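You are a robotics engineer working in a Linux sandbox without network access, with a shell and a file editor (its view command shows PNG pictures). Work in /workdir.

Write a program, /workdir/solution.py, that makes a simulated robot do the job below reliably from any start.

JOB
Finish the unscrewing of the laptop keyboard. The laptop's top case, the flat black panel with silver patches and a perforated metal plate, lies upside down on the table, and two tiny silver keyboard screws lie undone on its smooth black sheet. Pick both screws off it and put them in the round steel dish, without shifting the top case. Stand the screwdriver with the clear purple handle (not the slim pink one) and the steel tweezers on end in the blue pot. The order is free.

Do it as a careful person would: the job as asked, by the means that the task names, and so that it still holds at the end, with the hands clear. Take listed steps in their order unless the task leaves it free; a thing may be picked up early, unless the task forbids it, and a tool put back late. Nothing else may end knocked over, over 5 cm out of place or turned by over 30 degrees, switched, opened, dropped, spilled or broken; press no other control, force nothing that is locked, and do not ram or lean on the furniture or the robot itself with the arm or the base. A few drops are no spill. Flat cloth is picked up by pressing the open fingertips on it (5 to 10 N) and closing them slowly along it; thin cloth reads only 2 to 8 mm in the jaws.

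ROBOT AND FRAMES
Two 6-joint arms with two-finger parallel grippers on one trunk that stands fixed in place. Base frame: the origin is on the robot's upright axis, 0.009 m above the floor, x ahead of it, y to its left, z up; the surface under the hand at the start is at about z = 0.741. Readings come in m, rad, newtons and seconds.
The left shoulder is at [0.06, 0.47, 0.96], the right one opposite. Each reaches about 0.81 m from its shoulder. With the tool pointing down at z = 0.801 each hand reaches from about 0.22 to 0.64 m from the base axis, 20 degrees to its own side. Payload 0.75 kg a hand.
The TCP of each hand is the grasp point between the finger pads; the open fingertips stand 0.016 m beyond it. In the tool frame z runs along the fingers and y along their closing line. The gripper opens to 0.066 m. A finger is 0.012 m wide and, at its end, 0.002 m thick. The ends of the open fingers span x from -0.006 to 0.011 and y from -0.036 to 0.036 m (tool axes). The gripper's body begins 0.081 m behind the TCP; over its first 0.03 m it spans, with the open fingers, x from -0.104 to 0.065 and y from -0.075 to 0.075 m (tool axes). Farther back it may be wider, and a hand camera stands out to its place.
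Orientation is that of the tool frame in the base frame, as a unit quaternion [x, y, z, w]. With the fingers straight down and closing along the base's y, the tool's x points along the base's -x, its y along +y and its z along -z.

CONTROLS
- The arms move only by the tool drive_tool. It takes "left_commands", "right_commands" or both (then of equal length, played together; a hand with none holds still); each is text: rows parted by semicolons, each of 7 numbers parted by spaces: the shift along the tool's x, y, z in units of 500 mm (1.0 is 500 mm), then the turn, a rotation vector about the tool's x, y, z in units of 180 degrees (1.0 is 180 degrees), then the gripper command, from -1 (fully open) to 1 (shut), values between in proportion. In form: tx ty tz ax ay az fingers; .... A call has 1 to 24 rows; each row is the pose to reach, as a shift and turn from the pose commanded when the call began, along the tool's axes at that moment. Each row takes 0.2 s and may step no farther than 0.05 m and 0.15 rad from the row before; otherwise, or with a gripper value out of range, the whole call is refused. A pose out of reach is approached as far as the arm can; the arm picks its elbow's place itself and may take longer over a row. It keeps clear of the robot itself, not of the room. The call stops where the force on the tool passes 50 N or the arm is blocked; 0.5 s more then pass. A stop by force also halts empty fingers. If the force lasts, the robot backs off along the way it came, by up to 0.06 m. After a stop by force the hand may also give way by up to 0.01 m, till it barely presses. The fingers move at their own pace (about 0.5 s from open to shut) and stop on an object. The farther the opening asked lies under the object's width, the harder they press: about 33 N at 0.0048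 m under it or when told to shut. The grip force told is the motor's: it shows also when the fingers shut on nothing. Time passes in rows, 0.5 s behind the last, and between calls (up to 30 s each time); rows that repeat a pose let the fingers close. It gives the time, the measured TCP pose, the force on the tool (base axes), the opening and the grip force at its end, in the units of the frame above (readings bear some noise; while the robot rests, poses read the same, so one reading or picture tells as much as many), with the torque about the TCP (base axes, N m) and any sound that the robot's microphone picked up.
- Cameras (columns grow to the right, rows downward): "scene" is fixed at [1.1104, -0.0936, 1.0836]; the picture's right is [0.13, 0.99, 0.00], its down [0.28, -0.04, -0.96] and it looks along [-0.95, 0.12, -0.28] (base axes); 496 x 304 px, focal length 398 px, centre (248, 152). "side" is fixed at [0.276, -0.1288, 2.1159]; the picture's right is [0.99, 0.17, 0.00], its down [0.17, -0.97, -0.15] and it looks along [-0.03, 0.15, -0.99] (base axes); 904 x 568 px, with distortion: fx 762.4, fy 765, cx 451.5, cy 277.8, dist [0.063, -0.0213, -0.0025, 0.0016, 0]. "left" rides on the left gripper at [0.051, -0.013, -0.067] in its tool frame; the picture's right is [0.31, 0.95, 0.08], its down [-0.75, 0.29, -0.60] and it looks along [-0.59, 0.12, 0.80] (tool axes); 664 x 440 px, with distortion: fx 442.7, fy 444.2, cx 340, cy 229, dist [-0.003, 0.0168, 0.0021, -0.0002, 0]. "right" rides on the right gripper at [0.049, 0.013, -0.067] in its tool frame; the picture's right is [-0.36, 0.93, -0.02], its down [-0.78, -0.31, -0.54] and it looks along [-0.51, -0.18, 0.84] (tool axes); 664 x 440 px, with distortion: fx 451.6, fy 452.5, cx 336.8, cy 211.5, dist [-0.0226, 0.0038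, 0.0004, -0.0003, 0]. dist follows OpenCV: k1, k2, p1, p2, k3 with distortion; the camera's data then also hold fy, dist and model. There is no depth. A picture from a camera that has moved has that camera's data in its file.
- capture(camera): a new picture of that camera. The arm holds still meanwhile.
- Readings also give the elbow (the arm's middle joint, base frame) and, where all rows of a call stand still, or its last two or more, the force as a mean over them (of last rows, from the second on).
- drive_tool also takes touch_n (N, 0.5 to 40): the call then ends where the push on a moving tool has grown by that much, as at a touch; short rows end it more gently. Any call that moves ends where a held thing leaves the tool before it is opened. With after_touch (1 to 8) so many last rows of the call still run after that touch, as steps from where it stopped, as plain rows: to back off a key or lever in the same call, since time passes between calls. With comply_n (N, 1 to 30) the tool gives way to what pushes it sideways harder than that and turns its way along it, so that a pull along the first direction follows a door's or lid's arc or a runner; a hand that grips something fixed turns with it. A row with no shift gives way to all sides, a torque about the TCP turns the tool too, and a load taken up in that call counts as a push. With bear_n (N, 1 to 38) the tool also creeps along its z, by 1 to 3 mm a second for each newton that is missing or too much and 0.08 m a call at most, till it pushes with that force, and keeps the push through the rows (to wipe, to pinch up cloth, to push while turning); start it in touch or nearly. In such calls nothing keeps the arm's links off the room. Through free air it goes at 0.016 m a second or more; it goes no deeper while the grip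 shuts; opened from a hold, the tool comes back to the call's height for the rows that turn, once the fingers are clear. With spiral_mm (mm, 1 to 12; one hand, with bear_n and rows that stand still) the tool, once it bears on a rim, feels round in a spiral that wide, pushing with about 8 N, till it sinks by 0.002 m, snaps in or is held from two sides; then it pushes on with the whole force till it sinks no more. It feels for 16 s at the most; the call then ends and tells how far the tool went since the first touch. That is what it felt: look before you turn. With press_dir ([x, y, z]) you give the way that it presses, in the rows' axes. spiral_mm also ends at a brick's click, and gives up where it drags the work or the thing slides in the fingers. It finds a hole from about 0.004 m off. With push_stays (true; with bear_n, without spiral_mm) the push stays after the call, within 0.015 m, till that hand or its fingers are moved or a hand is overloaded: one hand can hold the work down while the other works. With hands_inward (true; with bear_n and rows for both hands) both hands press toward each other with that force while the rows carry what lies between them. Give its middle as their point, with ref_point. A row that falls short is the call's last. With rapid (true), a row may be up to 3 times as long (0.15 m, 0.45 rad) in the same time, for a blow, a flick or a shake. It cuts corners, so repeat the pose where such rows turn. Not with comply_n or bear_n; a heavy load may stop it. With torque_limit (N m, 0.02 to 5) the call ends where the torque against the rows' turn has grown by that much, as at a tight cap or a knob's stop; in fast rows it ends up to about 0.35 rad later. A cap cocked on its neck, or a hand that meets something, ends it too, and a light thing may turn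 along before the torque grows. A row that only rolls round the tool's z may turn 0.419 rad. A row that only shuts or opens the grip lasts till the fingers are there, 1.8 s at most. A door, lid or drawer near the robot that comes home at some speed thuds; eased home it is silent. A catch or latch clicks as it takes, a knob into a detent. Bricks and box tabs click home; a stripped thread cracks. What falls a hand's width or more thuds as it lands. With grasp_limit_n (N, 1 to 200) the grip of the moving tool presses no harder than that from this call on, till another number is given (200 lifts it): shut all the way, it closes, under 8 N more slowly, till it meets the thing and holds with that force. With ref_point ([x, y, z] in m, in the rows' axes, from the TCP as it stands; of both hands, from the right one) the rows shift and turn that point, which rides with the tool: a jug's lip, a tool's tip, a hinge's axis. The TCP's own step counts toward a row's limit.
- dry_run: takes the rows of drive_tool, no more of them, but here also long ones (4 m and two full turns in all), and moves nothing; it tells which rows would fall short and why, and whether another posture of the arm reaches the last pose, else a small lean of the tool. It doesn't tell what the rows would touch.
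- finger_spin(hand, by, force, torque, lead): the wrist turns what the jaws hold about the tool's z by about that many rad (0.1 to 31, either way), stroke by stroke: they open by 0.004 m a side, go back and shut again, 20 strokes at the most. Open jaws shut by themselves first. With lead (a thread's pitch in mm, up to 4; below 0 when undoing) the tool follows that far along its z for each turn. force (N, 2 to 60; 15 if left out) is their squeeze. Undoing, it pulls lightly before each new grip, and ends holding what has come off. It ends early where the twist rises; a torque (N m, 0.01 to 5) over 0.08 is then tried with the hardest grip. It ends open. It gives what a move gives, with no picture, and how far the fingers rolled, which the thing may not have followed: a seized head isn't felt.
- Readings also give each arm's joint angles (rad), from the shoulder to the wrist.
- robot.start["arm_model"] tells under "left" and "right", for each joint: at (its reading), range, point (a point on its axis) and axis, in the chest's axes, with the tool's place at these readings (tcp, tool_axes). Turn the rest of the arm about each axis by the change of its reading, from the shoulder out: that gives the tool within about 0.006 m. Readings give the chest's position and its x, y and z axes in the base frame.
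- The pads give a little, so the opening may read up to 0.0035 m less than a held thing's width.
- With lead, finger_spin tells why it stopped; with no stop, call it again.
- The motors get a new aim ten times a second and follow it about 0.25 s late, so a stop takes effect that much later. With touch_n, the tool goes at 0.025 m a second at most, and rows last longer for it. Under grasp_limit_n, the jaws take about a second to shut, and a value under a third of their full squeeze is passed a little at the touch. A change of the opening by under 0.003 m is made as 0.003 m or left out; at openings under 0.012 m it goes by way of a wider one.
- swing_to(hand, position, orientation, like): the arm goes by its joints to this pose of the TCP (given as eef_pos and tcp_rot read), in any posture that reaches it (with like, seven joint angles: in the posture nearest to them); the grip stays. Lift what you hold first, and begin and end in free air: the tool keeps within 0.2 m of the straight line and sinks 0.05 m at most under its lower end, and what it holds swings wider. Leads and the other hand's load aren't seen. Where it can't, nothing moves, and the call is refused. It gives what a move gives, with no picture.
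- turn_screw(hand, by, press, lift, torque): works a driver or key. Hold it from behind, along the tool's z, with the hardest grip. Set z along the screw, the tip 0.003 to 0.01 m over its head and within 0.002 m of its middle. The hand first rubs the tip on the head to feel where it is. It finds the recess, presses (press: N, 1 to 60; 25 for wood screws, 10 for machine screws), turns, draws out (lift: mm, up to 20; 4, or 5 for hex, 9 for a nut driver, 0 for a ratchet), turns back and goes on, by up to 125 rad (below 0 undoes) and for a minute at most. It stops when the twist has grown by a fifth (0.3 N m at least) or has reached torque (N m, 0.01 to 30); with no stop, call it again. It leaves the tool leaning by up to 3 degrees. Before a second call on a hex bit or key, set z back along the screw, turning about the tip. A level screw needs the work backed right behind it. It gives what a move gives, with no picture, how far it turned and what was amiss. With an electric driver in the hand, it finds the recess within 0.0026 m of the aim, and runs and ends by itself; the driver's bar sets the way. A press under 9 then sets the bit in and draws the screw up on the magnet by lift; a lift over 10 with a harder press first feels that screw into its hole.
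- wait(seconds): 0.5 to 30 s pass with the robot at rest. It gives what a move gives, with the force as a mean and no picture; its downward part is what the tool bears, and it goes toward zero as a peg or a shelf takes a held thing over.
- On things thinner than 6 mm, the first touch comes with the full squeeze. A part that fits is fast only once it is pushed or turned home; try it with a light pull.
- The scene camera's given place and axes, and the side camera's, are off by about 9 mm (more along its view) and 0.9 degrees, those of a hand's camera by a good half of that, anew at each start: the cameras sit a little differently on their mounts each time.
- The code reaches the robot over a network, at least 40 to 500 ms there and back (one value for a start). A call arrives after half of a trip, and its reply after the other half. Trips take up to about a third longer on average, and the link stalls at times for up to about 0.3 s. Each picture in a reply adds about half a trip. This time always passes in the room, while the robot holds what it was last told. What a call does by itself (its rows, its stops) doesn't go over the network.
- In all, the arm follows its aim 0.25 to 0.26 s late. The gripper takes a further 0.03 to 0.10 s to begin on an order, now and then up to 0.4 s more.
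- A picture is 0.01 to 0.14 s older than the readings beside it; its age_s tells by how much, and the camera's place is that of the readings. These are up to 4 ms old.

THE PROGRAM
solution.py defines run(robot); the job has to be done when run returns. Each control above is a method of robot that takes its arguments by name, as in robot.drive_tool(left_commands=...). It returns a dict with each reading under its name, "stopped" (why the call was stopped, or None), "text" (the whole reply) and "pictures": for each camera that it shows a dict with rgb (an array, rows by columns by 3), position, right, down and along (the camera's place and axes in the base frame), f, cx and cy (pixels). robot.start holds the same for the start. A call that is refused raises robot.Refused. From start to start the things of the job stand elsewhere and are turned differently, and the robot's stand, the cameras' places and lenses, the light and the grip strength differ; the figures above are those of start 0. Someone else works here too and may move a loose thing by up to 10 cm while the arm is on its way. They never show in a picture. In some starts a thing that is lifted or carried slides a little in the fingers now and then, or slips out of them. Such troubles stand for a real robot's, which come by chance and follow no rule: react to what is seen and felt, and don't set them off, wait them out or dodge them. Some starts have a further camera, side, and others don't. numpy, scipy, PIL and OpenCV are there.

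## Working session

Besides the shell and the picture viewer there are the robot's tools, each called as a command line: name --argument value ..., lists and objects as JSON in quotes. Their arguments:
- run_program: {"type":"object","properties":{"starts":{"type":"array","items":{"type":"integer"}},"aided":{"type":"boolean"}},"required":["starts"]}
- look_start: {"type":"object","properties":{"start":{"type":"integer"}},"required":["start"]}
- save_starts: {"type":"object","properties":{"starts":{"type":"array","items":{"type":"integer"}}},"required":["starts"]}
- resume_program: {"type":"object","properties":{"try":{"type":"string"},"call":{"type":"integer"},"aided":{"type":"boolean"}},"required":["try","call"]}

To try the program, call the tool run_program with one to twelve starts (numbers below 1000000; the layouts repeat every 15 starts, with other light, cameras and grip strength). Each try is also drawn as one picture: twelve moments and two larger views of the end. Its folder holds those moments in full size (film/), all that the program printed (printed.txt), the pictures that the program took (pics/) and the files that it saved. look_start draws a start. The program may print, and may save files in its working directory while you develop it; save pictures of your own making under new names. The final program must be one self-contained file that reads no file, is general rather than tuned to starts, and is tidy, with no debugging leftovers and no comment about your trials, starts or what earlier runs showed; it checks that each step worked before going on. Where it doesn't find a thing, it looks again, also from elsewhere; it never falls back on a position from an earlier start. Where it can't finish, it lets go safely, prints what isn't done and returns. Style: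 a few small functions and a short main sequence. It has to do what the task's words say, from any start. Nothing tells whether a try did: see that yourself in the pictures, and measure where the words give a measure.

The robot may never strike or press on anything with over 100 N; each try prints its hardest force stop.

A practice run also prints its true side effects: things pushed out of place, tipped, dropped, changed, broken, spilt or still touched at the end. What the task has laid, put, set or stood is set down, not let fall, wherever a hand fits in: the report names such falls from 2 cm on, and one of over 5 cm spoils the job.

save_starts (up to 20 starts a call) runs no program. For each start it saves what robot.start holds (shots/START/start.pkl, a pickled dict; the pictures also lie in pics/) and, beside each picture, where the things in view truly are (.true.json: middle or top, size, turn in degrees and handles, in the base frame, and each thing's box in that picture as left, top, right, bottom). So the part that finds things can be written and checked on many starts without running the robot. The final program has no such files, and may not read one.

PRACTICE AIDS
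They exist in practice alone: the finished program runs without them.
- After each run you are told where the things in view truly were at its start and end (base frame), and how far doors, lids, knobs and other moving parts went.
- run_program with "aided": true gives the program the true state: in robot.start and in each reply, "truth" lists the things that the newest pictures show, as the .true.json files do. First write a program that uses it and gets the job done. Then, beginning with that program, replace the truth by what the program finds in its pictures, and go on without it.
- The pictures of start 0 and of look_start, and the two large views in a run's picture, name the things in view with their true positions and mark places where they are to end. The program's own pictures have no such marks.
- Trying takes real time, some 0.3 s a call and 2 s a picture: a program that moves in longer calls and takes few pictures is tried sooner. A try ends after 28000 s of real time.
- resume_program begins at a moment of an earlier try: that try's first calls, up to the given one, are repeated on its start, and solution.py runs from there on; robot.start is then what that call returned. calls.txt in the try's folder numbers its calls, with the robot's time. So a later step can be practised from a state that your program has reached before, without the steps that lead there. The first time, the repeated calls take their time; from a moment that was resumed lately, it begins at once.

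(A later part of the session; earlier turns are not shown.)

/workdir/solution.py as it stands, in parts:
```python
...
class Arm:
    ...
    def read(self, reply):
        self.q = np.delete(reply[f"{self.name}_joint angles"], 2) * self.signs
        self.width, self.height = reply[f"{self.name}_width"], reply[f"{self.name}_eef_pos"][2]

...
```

```bash
cd /workdir && sed -n 380,740p solution.py
```

```text
    """The place and angle, within reach of the centre, at which all parts of the thing fit best."""
    cells = round((np.hypot(kind.half_length, kind.half_width) + 0.01) / step)
    points = grid(centre, *np.full(2, cells * step) + reach, step)
    layers, best = cv2.split(mosaic(views, points, kind.heights)), Found(centre, 0.0, 0.0, 0.0)
    for angle in [0.0] if kind.half_length == kind.half_width else angles:
        u, v, _ = np.moveaxis(1000 * grid(0, cells * step, cells * step, step, -angle), -1, 0)
        score = 1
        for material, region in kind.parts:
            stamp = np.float32(ramp(region(u, v), -500 * step, 500 * step))
            score = score * cv2.matchTemplate(layers[material], stamp / stamp.sum(), cv2.TM_CCORR)
        _, top, _, (column, row) = cv2.minMaxLoc(score)
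        if top > best.score:
            best = Found(points[row + cells, column + cells], angle, kind.heights[-1], top)
    return best


def find(kind, views, centre, reach):
    """Look for a thing in the pictures, on each face that it may lie on, first coarsely and then finely."""
    step, fits = np.clip(kind.half_length / 32, 0.002, 0.005), []
    for face in [kind, TWEEZERS_ON_EDGE] if kind is TWEEZERS else [kind]:
        rough = best_fit(face, views, centre, reach, step, np.radians(np.arange(0, 360, 4)))
        angles = rough.angle + np.radians(np.add.outer([0, 180], np.arange(-3, 3.1, 0.5)).ravel())
        fits.append(best_fit(face, views, rough.centre, 0.01, step / 4, angles))
    return max(fits, key=lambda fit: fit.score)


def specks(views, points, least, region=True, strictness=2):
    """Spots of a screw head's size that stand out from a calm surrounding, the clearest first."""
    radius, scores = np.hypot(*np.mgrid[-19:20, -19:20]), []
    for view in views:
        rgb, seen = view.sample(points, view.rgb)
        light = cv2.GaussianBlur(np.log(rgb + np.float32(15)), (0, 0), 1)
        light -= cv2.blur(light, (61, 61))
        (spot, spot_square), (ring, ring_square) = ([cv2.filter2D(light**power, -1, shape / shape.sum()) for power in (1, 2)]
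                                                    for shape in (ramp(radius, 10, 5), abs(radius - 18) < 0.7))
        contrast, unrest = (np.sqrt(abs(x).mean(-1)) for x in (spot_square - 2 * spot * ring + ring**2, ring_square - ring**2))
        scores.append(np.ma.array(contrast - strictness * unrest, mask=cv2.erode(seen, np.ones((9, 9))) == 0))
    score, found = np.ma.median(np.ma.stack(scores), 0).filled(0) * region, []
    while score.max() > least:
        found.append(points[np.unravel_index(score.argmax(), score.shape)] - HEAD * Z)
        score[apart(points, found[-1]) < 0.005] = 0
    return found


# ---------------------------------------------------------------- moving an arm

BODY = np.vstack([np.column_stack(choices([-0.104, -0.05, 0, 0.065], [-0.075, -0.025, 0.025, 0.075], [-0.081, -0.111])),
                  np.column_stack(choices([-0.04, 0.04], [-0.04, 0.04], [-0.16, -0.23]))])
TAPER = [(0.007, 0.002, 0.016), (0.014, 0.015, -0.014), (0.022, 0.028, -0.045), (0.025, 0.032, -0.07)]
# The share of the shoulder's friction by which a touch is taken back, so that the fingers rest lightly.
EASE = 0.75
# Where the fingertips take a thing, the hand's axes in the thing's frame, and how much of it hangs below them.
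Grasp = namedtuple("Grasp", "tip rotation in_hand hanging")


class Failed(Exception):
    """A step did not work."""


class Lost(Failed):
    """A thing has to be looked for all over the table."""


def flanks(opening):
    """Points on the outside of the fingers, in the tool frame."""
    return np.vstack([np.column_stack(choices([-x, x], np.array([-1, 0, 1]) * (y + opening / 2), [z])) for x, y, z in TAPER])


def friction(q):
    return np.array([0.0025, 0.0094, 0.0065, 0.002, 0.003, 0.003]) + [0, 0.0013, 0, 0.0015, 0.0008, 0] * abs(load(q))


def sag(q):
    return np.array([0, 0.002, 0.0065, 0, 0, 0]) + [0, 0.003, 0, 0.005, 0.002, 0] * load(q)


def strain(q):
    """A cost of postures that grows toward a straight elbow and the joints' ends, and rules out a straight wrist."""
    margin = np.minimum(q - LOWEST, HIGHEST - q).min(-1)
    cost = ramp(q[..., 2], 0.8, 0.3)**2 + 0.5 * ramp(margin, 0.07, 0.02) + 0.05 * abs(q[..., [3, 5]]).sum(-1)
    return np.where((q[..., 2] > 0.3) & (abs(q[..., 4]) > 0.2) & (margin > 0.022), cost, np.inf)


class Arm:
    def __init__(self, robot, name):
        mirror = -1 if name == "left" else 1
        self.robot, self.name = robot, name
        self.signs, self.shoulder = np.array([mirror, 1, 1, mirror, 1, mirror]), np.array([0.06, -0.47 * mirror, 0.96])
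        self.errors, self.bracket = np.zeros(len(SPREAD)), np.zeros(3)
        self.read(robot.start)
        self.aim, self.opening, self.last_view, self.held = self.q, OPEN, None, None

    def read(self, reply):
        self.q = np.delete(reply[f"{self.name}_joint angles"], 2) * self.signs
        self.width, self.height = reply[f"{self.name}_width"], reply[f"{self.name}_eef_pos"][2]

    def pose(self, q=None):
        return fingertips(self.shoulder, self.q if q is None else q, self.errors)

    def solve(self, tip, rotation, flip=1):
        """Joint readings that put the fingertips there, NaN where none do."""
        q = wanted = inverse(self.shoulder, tip - rotation @ TIP, rotation, flip)
        for _ in range(3):
            q = np.nan_to_num(q)
            q = q + wanted - true_angles(q, self.errors)
        return np.where(((q > LOWEST) & (q < HIGHEST)).all(-1, keepdims=True), q, np.nan)

    def outline(self):
        """Points on the hand and on the tool that it holds, in the tool frame."""
        points = [BODY, flanks(max(self.opening, self.width))]
        if self.held:
            points.append(TIP + np.outer(self.held.hanging * np.linspace(-0.3, 1, 10), self.held.in_hand[0]))
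        return np.vstack(points)

    def snap(self):
        self.last_view = View(self.robot.capture(camera=self.name)["pictures"][self.name], self)
        return self.last_view

    def moved(self, reply, aim):
        self.read(reply)
        self.aim = self.q - sag(self.q) if reply["stopped"] else aim
        if reply["stopped"]:
            raise Failed(reply["stopped"])

    def swing(self, q):
        """Go to a posture by the joints, or in rows along the same way if the robot plans no swing."""
        aim = q - sag(q)
        position, rotation = forward(self.shoulder, aim)
        try:
            self.moved(self.robot.swing_to(hand=self.name, position=position.tolist(),
                                           orientation=Rotation.from_matrix(rotation).as_quat().tolist(),
                                           like=np.insert(q * self.signs, 2, 0).tolist()), aim)
        except self.robot.Refused:
            for aims in np.split(np.linspace(self.aim, aim, 41)[1:], 2):
                self.drive(aims)

    def settle(self):
        self.read(self.robot.wait(seconds=0.7))

    def drive(self, aims, **options):
        """Send joint aims as rows of tool poses."""
        origin, axes = forward(self.shoulder, self.aim)
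        positions, rotations = forward(self.shoulder, np.array(aims))
        rows = np.column_stack([(positions - origin) @ axes / 0.5, Rotation.from_matrix(axes.T @ rotations).as_rotvec() / np.pi,
                                np.full(len(aims), 1 - 2 * self.opening / OPEN)])
        options[f"{self.name}_commands"] = "; ".join(" ".join(f"{value:.6f}" for value in row) for row in rows)
        self.moved(self.robot.drive_tool(**options), aims[-1])

    def grip(self, opening, force=200):
        self.opening = opening
        self.drive([self.aim] * 6, grasp_limit_n=force)

    def release(self):
        self.grip(min(self.width + (0.016 if self.held and self.held.hanging else 0.009), OPEN))
        self.held = None

    def glide(self, tip, rotation, stride=0.008, press=0.0):
        """Move the fingertips in a straight line, with aims that make up for the joints' sag and friction."""
        start, facing = self.pose()
        share = np.linspace(0, 1, int(np.clip(np.linalg.norm(tip - start) / stride, 4, 21)))
        twist = Rotation.from_matrix(facing.T @ rotation).as_rotvec()
        path = self.solve(start + np.outer(share, tip - start), facing @ turn(twist, share), np.sign(self.q[4]))
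        if np.isnan(path).any():
            raise Failed("a move is out of reach")
        aims = path - sag(path) + friction(path) * np.clip(np.gradient(path, share, axis=0) / 0.002, -1, 1)
        self.drive([*aims, aims[-1], aims[-1]] + press * self.per_metre())

    def line_up(self, tip):
        """Trim waist and wrist until the shoulder alone would bring the fingertips to the place."""
        joints = np.eye(6)[[0, 1, 4]]
        for _ in range(8):
            here = self.pose()[0]
            slopes = (self.pose(self.q + 0.001 * joints)[0] - here) / 0.001
            change = np.linalg.lstsq(slopes.T, tip - here, rcond=0.05)[0] * [1, 0, 1]
            if np.linalg.norm(change @ slopes) < 0.001:
                break
            self.drive([self.aim + np.clip(0.7 * change, -0.03, 0.03) @ joints])

    def per_metre(self):
        """The turn of the shoulder that lowers the fingertips by a metre, at their present reach."""
        return SHOULDER / apart(self.pose()[0], self.shoulder)

    def hover(self, tip, rotation, height):
        self.glide(*self.pose(self.solve(tip, rotation) - height * self.per_metre()))
        self.line_up(tip)

    def lead(self):
        """How far the shoulder's aim lies below the one at which it would push neither way."""
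        return (self.aim + sag(self.q) - self.q)[1]

    def pushing(self, surface):
        """Whether the shoulder pushes harder than it may stick; well over the surface's height only a firm push counts."""
        return self.lead() > friction(self.q)[1] + np.interp(self.pose()[0][2] - surface, [0.006, 0.012], [0.004, 0.016])

    def touch_down(self, surface, ease=EASE):
        """Lower the shoulder in small steps until the fingertips stop following it, then ease off."""
        heights = [self.height]
        while len(heights) < 4 or heights[-4] - heights[-1] > 0.0008 or not self.pushing(surface):
            if self.pose()[0][2] < surface - 0.012:
                raise Failed("the fingertips met nothing")
            self.drive([self.aim + 0.0035 * SHOULDER])
            heights.append(self.height)
        if ease > 0:
            self.drive([self.aim - (self.lead() + ease * friction(self.q)[1]) * SHOULDER])
            if self.height > heights[-1] + 0.0007:
                self.touch_down(surface, ease - 0.4)

    def lift(self, height):
        """Rise by the shoulder alone, which drags nothing along."""
        rise = (self.lead() + friction(self.q)[1]) * SHOULDER + height * self.per_metre()
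        self.drive(np.linspace(self.aim, self.aim - rise, 8)[1:])

    def set_down(self, tip, rotation):
        """From just over a place: put what is held on the surface there."""
        self.hover(tip, rotation, 0.014)
        self.touch_down(tip[2])
        self.check_hold()
        self.release()
        self.lift(0.06)

    def check_hold(self):
        if self.width < EMPTY:
            raise Failed("the fingers are empty")


# ---------------------------------------------------------------- the bench: what lies where, and safe ways over it

PARKED = np.array([0, -0.3, 1.6, 0, 1.7, 0])
SWEEP = [[-0.1, 1.5, 0, 2.05, 0], [0.3, 1.05, 0, 2.0, 0], [0.6, 0.5, 0, 1.85, 0], [0.3, 1.05, 0, 1.7, 0]]
CELL = 0.003


def scene_rays(picture):
    rows, columns = np.indices(picture["rgb"].shape[:2])[..., None]
    return ((columns - picture["cx"]) * picture["right"] + (rows - picture["cy"]) * picture["down"]) / picture["f"] + picture["along"]


def bare_wood(picture):
    return wood(cv2.GaussianBlur(picture["rgb"], (0, 0), 1))


def table_points(picture):
    """Points of the table top that the fixed camera shows."""
    rays = scene_rays(picture)[::8, ::8][bare_wood(picture)[::8, ::8]]
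    rays = rays[rays[:, 2] < -0.05]
    return picture["position"] + rays * (TABLE - picture["position"][2]) / rays[:, 2:]


def cheapest(cost, complaint):
    if not np.isfinite(cost).any():
        raise Failed(complaint)
    return np.nanargmin(cost)


def distances(mask):
    return cv2.distanceTransform(np.uint8(~mask), cv2.DIST_L2, 5) * CELL


class Bench:
    def __init__(self, robot):
        self.robot, self.arms = robot, [Arm(robot, "left"), Arm(robot, "right")]
        self.calibration, self.things, self.cells = Calibration(self.arms), {}, None
        self.leaning, self.tried, self.hidden = [], [], ~bare_wood(robot.start["pictures"]["scene"])

    def at(self, point, height=0.0):
        """The point at a height over the table."""
        return point * [1, 1, 0] + Z * (self.calibration.table + height)

    def nearest_arm(self, *points):
        return min(self.arms, key=lambda arm: apart(np.array(points), arm.shoulder).max())

    def on_chart(self, chart, points):
        return map_coordinates(chart, np.moveaxis(points - self.cells[0, 0], -1, 0)[1::-1] / CELL, order=0, mode="nearest")

    def room(self, tip, rotation, outline, bulky=0.23, flat=0.025):
        """The hand's least distance from the trunk, the pot, and bulky and flat things of these heights, at each pose."""
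        points = tip[..., None, :] + (outline - TIP) @ np.swapaxes(rotation, -1, -2)
        height = points[..., 2] - self.calibration.table
        gaps = [height - flat, (abs(points - [0, 0, 0.8]) - [0.18, 0.6, 0.035]).max(-1)]
        if self.things:
            pot = self.at(self.things[POT.name].centre)
            gaps += [np.maximum(apart(points, pot) - POT.half_width, height - RIM),
                     np.maximum(self.on_chart(self.to_bulky, points), height - bulky)]
            gaps += [np.linalg.norm(points - pot - reach * level(angle) - top * Z, axis=-1) - 0.012
                     for angle in self.leaning for reach, top in ((0.04, 0.115), (0.052, 0.105))]
        return np.min(gaps, (0, -1))

    def travel(self, arm, q):
        """Swing to a posture, with the shoulder raised no more than it takes to keep clear."""
        for other in self.arms:
            if other is not arm and q is not PARKED:
                self.park(other)
        up, down = choices(*[np.arange(0, 1, 0.07)] * 2)
        corners = np.broadcast_arrays(arm.q, arm.q - np.outer(up, SHOULDER), q - np.outer(down, SHOULDER), q)
        rise, over, sink = (np.minimum(self.room(*arm.pose(np.linspace(a, b, 30)), arm.outline()), 0.035)
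                            for a, b in zip(corners, corners[1:]))
        best = np.argmin(up + down + 300 * (rise[0] - rise.min(0) - over.min(0) + sink[-1] - sink.min(0)))
        for a, b in zip(corners, corners[1:]):
            for stage in np.linspace(a[best], b[best], 1 + int(np.ceil((abs(b - a)[best] * [1, 1, 1, 1, 1, 0.3]).max())))[1:]:
                arm.swing(stage)
        arm.settle()
        if abs(arm.q - q).max() > 0.3:
            raise Failed("the arm did not arrive")

    def park(self, arm):
        if abs(arm.q - PARKED).max() > 0.1:
            self.travel(arm, PARKED)

    def sweep(self, arm, offset):
        """Pictures of all the table that lies before an arm."""
        table, views = table_points(self.robot.start["pictures"]["scene"]), []
        arm.grip(OPEN)
        for index, angle in enumerate(np.radians(np.arange(offset - 140, 81, 7)) * arm.signs[0]):
            if (apart(table, arm.shoulder + 0.5 * level(angle)) < 0.15).sum() > 1:
                self.travel(arm, np.r_[angle, SWEEP[index % len(SWEEP)]])
                views.append(arm.snap())
        if views and not arm.bracket.any():
            arm.bracket = fit_bracket(views)
        return views

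    def survey(self, offset):
        """Look over the whole table, find the things and chart the free space."""
        views = [view for arm in self.arms for view in self.sweep(arm, offset)]
        self.calibration.learn(views)
        gazes = np.array([view.gaze(self.calibration.table) for view in views])
        centre, reach = (gazes.min(0) + gazes.max(0)) / 2, np.ptp(gazes[:, :2], axis=0) / 2 + 0.15
        things = {kind.name: find(kind, views, centre, reach) for kind in (CASE, DISH, POT, SCREWDRIVER, TWEEZERS)}
        self.chart(views, grid(centre, *reach, CELL), things)

    def chart(self, views, cells, things):
        """Note how far each cell of the table lies from anything, and from anything bulky that is not part of the job."""
        layers = mosaic(views, cells, [0])
        bare = cv2.morphologyEx(np.uint8(layers[..., SURELY_WOOD] > 0.4), cv2.MORPH_CLOSE, np.ones((7, 7))) * layers[..., WOOD]
        to_anything = distances(bare < 0.6)
        table = cv2.fillConvexPoly(np.zeros(bare.shape), cv2.convexHull(cv2.findNonZero(np.uint8(to_anything > 0.02))), 1)
        unknown = table * layers[..., OTHER] > 0.7
        for kind in (CASE, DISH, POT):
            local = (cells - things[kind.name].centre) @ turn(Z, things[kind.name].angle)
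            unknown &= (abs(local) - [kind.half_length, kind.half_width, 1]).max(-1) > 0.025
        self.things, self.cells, self.to_anything = things, cells, to_anything
        self.to_bulky = distances(distances(~unknown) > 0.025) - 0.025

    def look(self, arm, points, distance, unlike=()):
        """A picture of the points from as nearly above as the arm manages, and from elsewhere than the given ones."""
        model, points = arm.last_view or arm.snap(), points.reshape(-1, 3)
        uprights = np.array([Rotation.align_vectors([Z, Y], [sight, Y], [100, 1])[0].as_matrix() for sight in model.sights()])
        tilt, heading, spin, far, sight = choices(np.arange(0, 0.9, 0.14), *[np.radians(np.arange(0, 360, 30))] * 2, [1, 1.3], range(3))
        frame = turn(Z, heading) @ turn(Y, tilt) @ turn(Z, spin) @ DOWN
        eye, rotation = points.mean(0) - distance * far[:, None] * frame[..., 2], frame @ uprights[sight]
        tip = eye + rotation @ (TIP - model.mount - arm.bracket)
        if not arm.held and arm.opening < OPEN:
            arm.grip(OPEN)
        q, pixels = arm.solve(tip, rotation), model.project_tool((points - tip[:, None]) @ rotation + TIP)
        hidden = 1 - map_coordinates(model.clear(arm.width), pixels.T[::-1], order=0).mean(0)
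        cost = 15 * hidden + tilt + far + strain(q) + 0.1 * abs(q - arm.q).sum(1)
        cost[(self.room(tip, rotation, arm.outline()) < 0.04) | (apart(tip, arm.shoulder) > 0.74)] = np.inf
        for view in unlike:
            cost += 2 * ramp(np.linalg.norm(eye - view.position, axis=1), 0.45 * distance, 0)
        self.travel(arm, q[cheapest(cost, "there is no place to look from")])
        self.calibration.learn([arm.snap()])
        return arm.last_view
```

```bash
cd /workdir && sed -n 740,1090p solution.py
```

```text
        return arm.last_view

    def cover(self, kind, margin, step):
        """A grid of points over a thing where it was last seen."""
        found = self.things[kind.name]
        return grid(self.at(found.centre, kind.heights[-1]), kind.half_length + margin, kind.half_width + margin, step, found.angle)

    def locate(self, arm, kind):
        """Look at a thing closely, and again from elsewhere until a picture shows nearly all of it. Returns that picture."""
        views, distance = [], 0.25
        for share in (0.97, 0.97, 0.92, 0.85):
            views.append(self.look(arm, self.cover(kind, 0.02, 0.02), distance, views))
            found = find(kind, views[-1:], self.at(self.things[kind.name].centre), 0.2)
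            if found.score < kind.least:
                distance = 0.35
                continue
            self.things[kind.name], distance = found, 0.25
            if views[-1].sample(self.cover(kind, 0.006, 0.004), views[-1].rgb)[1].mean() > share:
                return views[-1]
        raise Lost(f"no clear sight of the {kind.name}")

    def disturbed(self, kind):
        """Whether the fixed camera shows bare wood that the pot or the dish has hidden so far."""
        picture = self.robot.capture(camera="scene")["pictures"]["scene"]
        bare, hidden = bare_wood(picture), self.hidden
        self.hidden = hidden & ~bare
        middle = self.at(self.things[kind.name].centre, kind.heights[-1] / 2) - picture["position"]
        rays = scene_rays(picture)
        near = np.linalg.norm(np.cross(rays, middle), axis=-1) < kind.half_width * np.linalg.norm(rays, axis=-1)
        return (near & hidden & bare).sum() > 0.12 * (near & hidden).sum()

    def approach(self, arm, tip, rotation, height):
        """Bring the fingertips to just over a place."""
        self.travel(arm, arm.solve(tip, rotation) - SHOULDER * 0.06 / apart(tip, arm.shoulder))
        arm.hover(tip, rotation, height)

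    def pick(self, arm, grasp, force):
        """From just over a thing: touch down around it, close and lift."""
        arm.touch_down(grasp.tip[2], ease=0 if grasp.hanging else EASE)
        touch = arm, arm.q, grasp.tip[2] - self.calibration.table
        arm.grip(0, force)
        arm.check_hold()
        arm.held = grasp
        arm.lift(0.04)
        arm.check_hold()
        self.calibration.touches.append(touch)


# ---------------------------------------------------------------- the screws

def reach_down(bench, arm, point, headings):
    """The most nearly upright turn of the hand that reaches a low point; it leans away from the trunk only if it must."""
    tilt, lean, heading = choices(np.arange(0, 0.8, 0.05), [0, 0.05, 0.1, 0.15], headings)
    sideways = np.cross(point - arm.shoulder, Z) / apart(point, arm.shoulder)
    rotation = turn(Y, lean) @ turn(sideways, tilt) @ turn(Z, heading) @ DOWN
    tip = point + np.outer(0.005 * (tilt + lean), Z)
    room = bench.room(tip, rotation, BODY, bulky=0)
    free = np.min([bench.on_chart(bench.to_anything, tip + side * rotation[..., 1]) for side in (-0.01, 0.01)], 0)
    cost = 3 * tilt + 10 * lean + strain(arm.solve(tip, rotation)) + ramp(free, 0.01, 0) + 2 * ramp(room, 0.03, 0)
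    best = cheapest(np.where(room > 0.001, cost, np.inf), "the place is out of reach")
    return tip[best], rotation[best]


def screws_in_dish(bench, arm, expected):
    """Count the screws in the dish, looking again from elsewhere while there seem to be too few."""
    views = [bench.locate(arm, DISH)]
    centre = bench.at(bench.things[DISH.name].centre, DISH_FLOOR + HEAD)
    points = grid(centre, 0.05, 0.05, FINE)
    while True:
        count = max(len(specks([view], points, 0.055, apart(points, centre) < 0.036)) for view in views)
        if count >= expected or len(views) > 2:
            return count
        views.append(bench.look(arm, bench.cover(DISH, 0.02, 0.02), 0.25, views))


def screws_on_sheet(bench, arm):
    """Look at the whole top case, then closely at its black sheet from several sides."""
    views = [bench.look(arm, bench.cover(CASE, 0.02, 0.03), 0.38)]
    while True:
        case = find(CASE, views, bench.at(bench.things[CASE.name].centre), 0.12)
        if case.score < CASE.least:
            raise Lost("no clear sight of the top case")
        bench.things[CASE.name] = case
        points = grid(bench.at(case.centre, SHEET + HEAD), 0.15, 0.085, FINE, case.angle)
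        u, v, _ = np.moveaxis(1000 * (points - case.centre) @ turn(Z, case.angle), -1, 0)
        if len(views) > 2:
            screws = specks(views[1:], points, 0.1, black_sheet(u, v) > 3)
            if screws or len(views) > 4:
                return screws
        views.append(bench.look(arm, points[:280:70, 120:-120:120], 0.26, views))


def screws_on_table(bench, arm):
    """Search the bare wood around the way from the top case to the dish."""
    case, dish = bench.things[CASE.name], bench.things[DISH.name]
    for share, aside in zip(*choices([0.65, 0.1, 1.2], [0, -0.13, 0.13])):
        centre = bench.at(case.centre + share * (dish.centre - case.centre) + aside * level(case.angle + np.pi / 2), HEAD)
        points, views = grid(centre, 0.1, 0.08, FINE, case.angle), []
        for _ in range(2):
            views.append(bench.look(arm, points[::80, ::80], 0.26, views))
        screws = [screw for screw in specks(views, points, 0.15, strictness=4)
                  if mosaic(views, grid(screw, 0.006, 0.006, 0.001), [0])[..., SURELY_WOOD].mean() > 0.6]
        if screws:
            return screws
    raise Lost("no loose screw is to be seen")


def take_screw(bench, arm):
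    """Pinch up a screw; on the top case the fingers close along its length, which does not turn it."""
    screws, turns = screws_on_sheet(bench, arm), [90, 270]
    if not screws:
        screws, turns = screws_on_table(bench, arm), range(0, 360, 15)
    tip, rotation = reach_down(bench, arm, screws[0], bench.things[CASE.name].angle + np.radians(turns))
    arm.grip(0.016)
    bench.approach(arm, tip, rotation, 0.016)
    points = grid(screws[0] + HEAD * Z, 0.012, 0.012, FINE)
    below = specks([arm.snap()], points, 0.15, apart(points, tip) < 0.005)
    if below:  # A fingertip or glare may hide it from here; then the aim stays, and the pinch tells.
        tip = tip + (below[0] - screws[0]) / 2
        arm.line_up(tip)
    bench.pick(arm, Grasp(tip, rotation, np.eye(3), 0.0), 7)


def lay_in_dish(bench, arm, offset):
    spot = bench.at(bench.things[DISH.name].centre + offset, DISH_FLOOR)
    tip, rotation = reach_down(bench, arm, spot, np.radians(np.arange(0, 360, 15)))
    bench.approach(arm, tip, rotation, 0.035)
    arm.check_hold()
    if bench.disturbed(DISH):
        raise Failed("the dish seems to have been moved")
    arm.set_down(tip, rotation)


def move_screw(bench, count):
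    """Bring the screws in the dish up to this count, each a little to one side of its middle."""
    arm = bench.nearest_arm(bench.things[CASE.name].centre, bench.things[DISH.name].centre)
    there = screws_in_dish(bench, arm, count - 1)
    if there >= count:
        return
    take_screw(bench, arm)
    lay_in_dish(bench, arm, 0.012 * (-1)**there * level(bench.things[CASE.name].angle))
    if screws_in_dish(bench, arm, there + 1) < count:
        raise Failed("a screw is missing in the dish")


# ---------------------------------------------------------------- the screwdriver and the tweezers

# Where each may be held, measured back from its middle; how far the hand may roll there; the cost of that hold.
HOLDS = {TWEEZERS.name: [(0.052, 0.1, 0.3), (0.042, 0.14, 0), (0.005, 0.2, 1)],
         SCREWDRIVER.name: [(0.042, 0.6, 0), (0.032, 0.6, 0.5), (0.012, 0.6, 1)]}
PULL = 0.06


def grasps(bench, arm, kind):
    """The best ways in which an arm can take a lying tool, each with its cost."""
    found = bench.things[kind.name]
    index, pitch, roll, side = choices(range(3), np.radians(np.arange(-35, 46, 5)), np.linspace(-1, 1, 13), [0, np.pi])
    hold, most_roll, cost = np.array(HOLDS[kind.name])[index].T
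    in_hand = turn(X, roll * most_roll) @ turn(Y, -pitch) @ turn(Z, side) @ DOWN
    rotation = turn(Z, found.angle) @ in_hand
    tip = bench.at(found.centre) - np.outer(hold, level(found.angle)) + np.outer(abs(in_hand[:, 2, :2]) @ [0.005, 0.014], Z)
    room = np.minimum(bench.room(tip, rotation, BODY, bulky=0), bench.room(tip, rotation, flanks(0.03), bulky=-1, flat=-1))
    cost += strain(arm.solve(tip, rotation)) + pitch**2 + 1.3 * abs(roll) + np.where(room > 0, 4 * ramp(room, 0.015, 0)**2, np.inf)
    for earlier in bench.tried:
        cost += ramp(np.linalg.norm(rotation - earlier.rotation, axis=(1, 2)) + 10 * apart(tip, earlier.tip), 0.4, 0)
    return [(cost[i], Grasp(tip[i], rotation[i], in_hand[i], kind.half_length + hold[i])) for i in np.argsort(cost)[:200]]


def insertion(bench, arm, grasp):
    """The cost, the pose and the posture high above it, of the best way to stand a held tool on the pot's floor."""
    heading, lean, flip = choices(np.radians(np.arange(0, 360, 5)), [-0.3, -0.2, 0.2, 0.3], [1, -1])
    frame = turn(Z, heading) @ turn(Y, np.pi / 2 + lean)
    up, rotation = -frame[..., 0], frame @ grasp.in_hand
    tip = bench.at(bench.things[POT.name].centre, POT_FLOOR) + grasp.hanging * up
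    if bench.leaning:  # Pass by the side of the tool that leans across the pot.
        along, aside = level(bench.leaning[-1]), level(bench.leaning[-1] + np.pi / 2)
        tip -= np.outer(np.copysign(0.013, up @ aside), aside) + np.outer(0.02 * up @ along, along)
    low, high = (arm.solve(tip + Z * rise, rotation, flip) for rise in (0, 0.12))
    room = np.min([bench.room(tip + Z * rise, rotation, np.vstack([BODY, flanks(0.022)]), bulky=0) for rise in (0, 0.025, 0.05)], 0)
    cost = (strain(low) + strain(high) + 0.5 * np.nan_to_num(abs(high - low).max(1))**2 + 0.3 - abs(lean)
            + np.where(room > 0.004, 2 * ramp(room, 0.025, 0), np.inf) + 2 * ramp(bench.room(tip, rotation, BODY), 0.02, 0))
    best = np.argmin(cost)
    return cost[best], tip[best], rotation[best], high[best]


def near_pot(bench, arm):
    return apart(bench.things[POT.name].centre, arm.shoulder) < 0.84


def best_grasp(bench, arm, kind):
    """The cost and the grasp with which an arm best takes a tool; one that cannot go on to the pot is the last resort."""
    lowest, best = 100 + apart(bench.things[kind.name].centre, arm.shoulder), None
    for cost, grasp in grasps(bench, arm, kind):
        if cost < lowest:
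            cost += min(insertion(bench, arm, grasp)[0], 20) if near_pot(bench, arm) else 20
        if cost < lowest:
            lowest, best = cost, grasp
    return lowest, best


def close_in(bench, arm, kind, tip, rotation):
    """Bring the fingertips just over a tool, and see that it still lies as the arm's last picture showed it."""
    found = bench.things[kind.name]
    before, strip = arm.last_view, grid(bench.at(tip, found.height), 0.045, 0.002, 0.001, found.angle)
    bench.approach(arm, tip, rotation, 0.018)
    (then, seen_then), (now, seen_now) = (view.sample(strip, view.materials) for view in (before, arm.snap()))
    if np.mean(cv2.absdiff(then, now)[..., WOOD] * (seen_then & seen_now)) > 0.22 * 255:
        raise Failed("the tool has been moved")


def draw_nearer(bench, arm, kind):
    """Slide a tool that lies too far out for a grasp toward the arm, under the shut fingertips."""
    found = bench.things[kind.name]
    outward = np.arctan2(*(found.centre - arm.shoulder)[1::-1])
    pulls = -PULL * level(outward + np.radians([0, -15, 15, -30, 30, -45, 45]))
    way = bench.cover(kind, 0, 0.01).reshape(-1, 1, 1, 3) + np.multiply.outer([0.5, 1], pulls)
    pull = pulls[ramp(bench.on_chart(bench.to_anything, way), 0.012, 0).sum((0, 1)).argmin()]
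    spot = found.centre - 0.03 * np.cos(found.angle - outward) * level(found.angle)
    tip, rotation = reach_down(bench, arm, bench.at(spot, found.height), [outward, outward + np.pi])
    arm.grip(0)
    close_in(bench, arm, kind, tip, rotation)
    arm.line_up(tip + 0.004 * level(outward))
    arm.touch_down(tip[2] - 0.003, ease=0)
    arm.glide(arm.pose()[0] + pull, rotation, 0.003, press=0.005)
    arm.lift(0.05)
    bench.things[kind.name] = found._replace(centre=found.centre + pull)


def pass_on(bench, arm, kind):
    """Lay the held tool on a free spot from which the arm nearer to the pot can take it by its end."""
    grasp, taker = arm.held, bench.nearest_arm(bench.things[POT.name].centre)
    spots = bench.cells[::5, ::5][bench.to_anything[::5, ::5] > 0.025]
    spots = spots[(apart(spots, arm.shoulder) < 0.72) & (apart(spots, taker.shoulder) < 0.75)]
    index, angle = choices(range(len(spots)), np.radians(np.arange(0, 360, 10)))
    tip, rotation = spots[index] * [1, 1, 0] + Z * grasp.tip[2], turn(Z, angle) @ grasp.in_hand
    centre = tip + (grasp.hanging - kind.half_length) * level(angle)
    free = np.min([bench.on_chart(bench.to_anything, centre + length * level(angle)) for length in np.linspace(-0.065, 0.065, 9)], 0)
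    end, ways = centre - 0.048 * level(angle), [turn(Z, angle + np.pi) @ turn(Y, pitch) @ DOWN for pitch in (0, 0.2, 0.4)]
    taking = np.min([strain(taker.solve(end, way)) + 3 * ramp(bench.room(end, way, BODY), 0.02, 0) for way in ways], 0)
    cost = strain(arm.solve(tip, rotation)) + 2 * taking + 2 * ramp(free, 0.05, 0.015) + apart(tip, grasp.tip)
    best = cheapest(np.where((free > 0.012) & (bench.room(tip, rotation, BODY) > 0), cost, np.inf), "there is no free spot to lay it on")
    bench.approach(arm, tip[best], rotation[best], 0.035)
    arm.set_down(tip[best], rotation[best])
    bench.things[kind.name] = bench.things[kind.name]._replace(centre=centre[best], angle=angle[best])


def take_tool(bench, kind):
    if bench.things[kind.name].score < 0.55 * kind.least:
        raise Lost("the tool is nowhere to be seen")
    arm = min(bench.arms, key=lambda arm: best_grasp(bench, arm, kind)[0])
    if near_pot(bench, arm):
        bench.locate(arm, POT)
    for _ in range(4):
        bench.locate(arm, kind)
        cost, grasp = best_grasp(bench, arm, kind)
        if grasp:
            break
        draw_nearer(bench, arm, kind)
    else:
        raise Failed("the tool stays out of reach")
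    bench.tried.append(grasp)
    inward = (arm.shoulder - grasp.tip) / apart(arm.shoulder, grasp.tip)
    arm.grip(2 * kind.half_width * (1 + 1.2 * inward[2] * abs(inward[:2] @ grasp.rotation[:2, 1])) + 0.015)
    close_in(bench, arm, kind, grasp.tip, grasp.rotation)
    bench.pick(arm, grasp, 25)
    return arm


def lower_into_pot(bench, arm):
    """Stand the held tool on the pot's floor and let go, unless the pot is seen to have been moved."""
    cost, tip, rotation, high = insertion(bench, arm, arm.held)
    if cost == np.inf:
        raise Failed("the pot is out of reach")
    bench.travel(arm, high)
    arm.check_hold()
    for rise in (0.1, 0.06, 0):
        arm.glide(tip + rise * Z, rotation, 0.006)
        if bench.disturbed(POT):
            arm.glide(*arm.pose(high))
            raise Failed("the pot seems to have been moved")
    up = -rotation @ arm.held.in_hand[0]
    arm.release()
    bench.leaning.append(np.arctan2(up[1], up[0]))
    arm.glide(tip + 0.07 * Z - 0.02 * rotation[:, 2], rotation)


def stand_tool(bench, kind):
    """Stand a tool on end in the pot, laying it down for a better grasp or the other arm if need be."""
    arm = take_tool(bench, kind)
    if insertion(bench, arm, arm.held)[0] == np.inf:
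        pass_on(bench, arm, kind)
        arm = take_tool(bench, kind)
    lower_into_pot(bench, arm)
    lying = find(kind, [bench.locate(arm, POT)], bench.at(bench.things[POT.name].centre), 0.2)
    if lying.score > kind.least and apart(lying.centre, bench.things[POT.name].centre) > POT.half_width:
        bench.things[kind.name] = lying
        raise Failed("the tool lies beside the pot")


# ---------------------------------------------------------------- the job

def put_back(bench, arm):
    if arm.held and arm.width > EMPTY:
        bench.approach(arm, arm.held.tip, arm.held.rotation, 0.035)
        arm.set_down(arm.held.tip, arm.held.rotation)


def get_clear(bench, arm):
    if arm.opening == 0:
        arm.release()
    if arm.pose()[0][2] < bench.calibration.table + 0.05:
        arm.lift(0.06)


def trouble_with(name, step, *details):
    """Run a step, and return what went wrong in it."""
    try:
        step(*details)
    except Exception as trouble:
        print(f"{name}: {trouble}")
        return trouble


def attempt(bench, name, step, *details):
    """Try a step a few times, letting go safely after each failure, and tell whether it worked."""
    for _ in range(5):
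        trouble = trouble_with(name, step, bench, *details)
        if not trouble:
            return True
        for arm in bench.arms:
            trouble_with("putting back", put_back, bench, arm)
            trouble_with("getting clear", get_clear, bench, arm)
        if isinstance(trouble, Lost):
            break
    return False


def run(robot):
    bench = Bench(robot)
    steps = [("first screw into the dish", move_screw, 1), ("second screw into the dish", move_screw, 2),
             ("tweezers into the pot", stand_tool, TWEEZERS), ("screwdriver into the pot", stand_tool, SCREWDRIVER)]
    for offset in (0, 14, 7):
        if steps and attempt(bench, "survey", Bench.survey, offset):
            steps = [step for step in steps if not attempt(bench, *step)]
    for arm in bench.arms:
        attempt(bench, "hands clear", Bench.park, arm)
    print("Not done: " + ", ".join(step[0] for step in steps) if steps else "Done.")
```

```bash
cd /workdir && cmp solution.py final_v4.py && python3 -c "import ast;ast.parse(open('solution.py').read());print('ok')"
```

```text
ok
```

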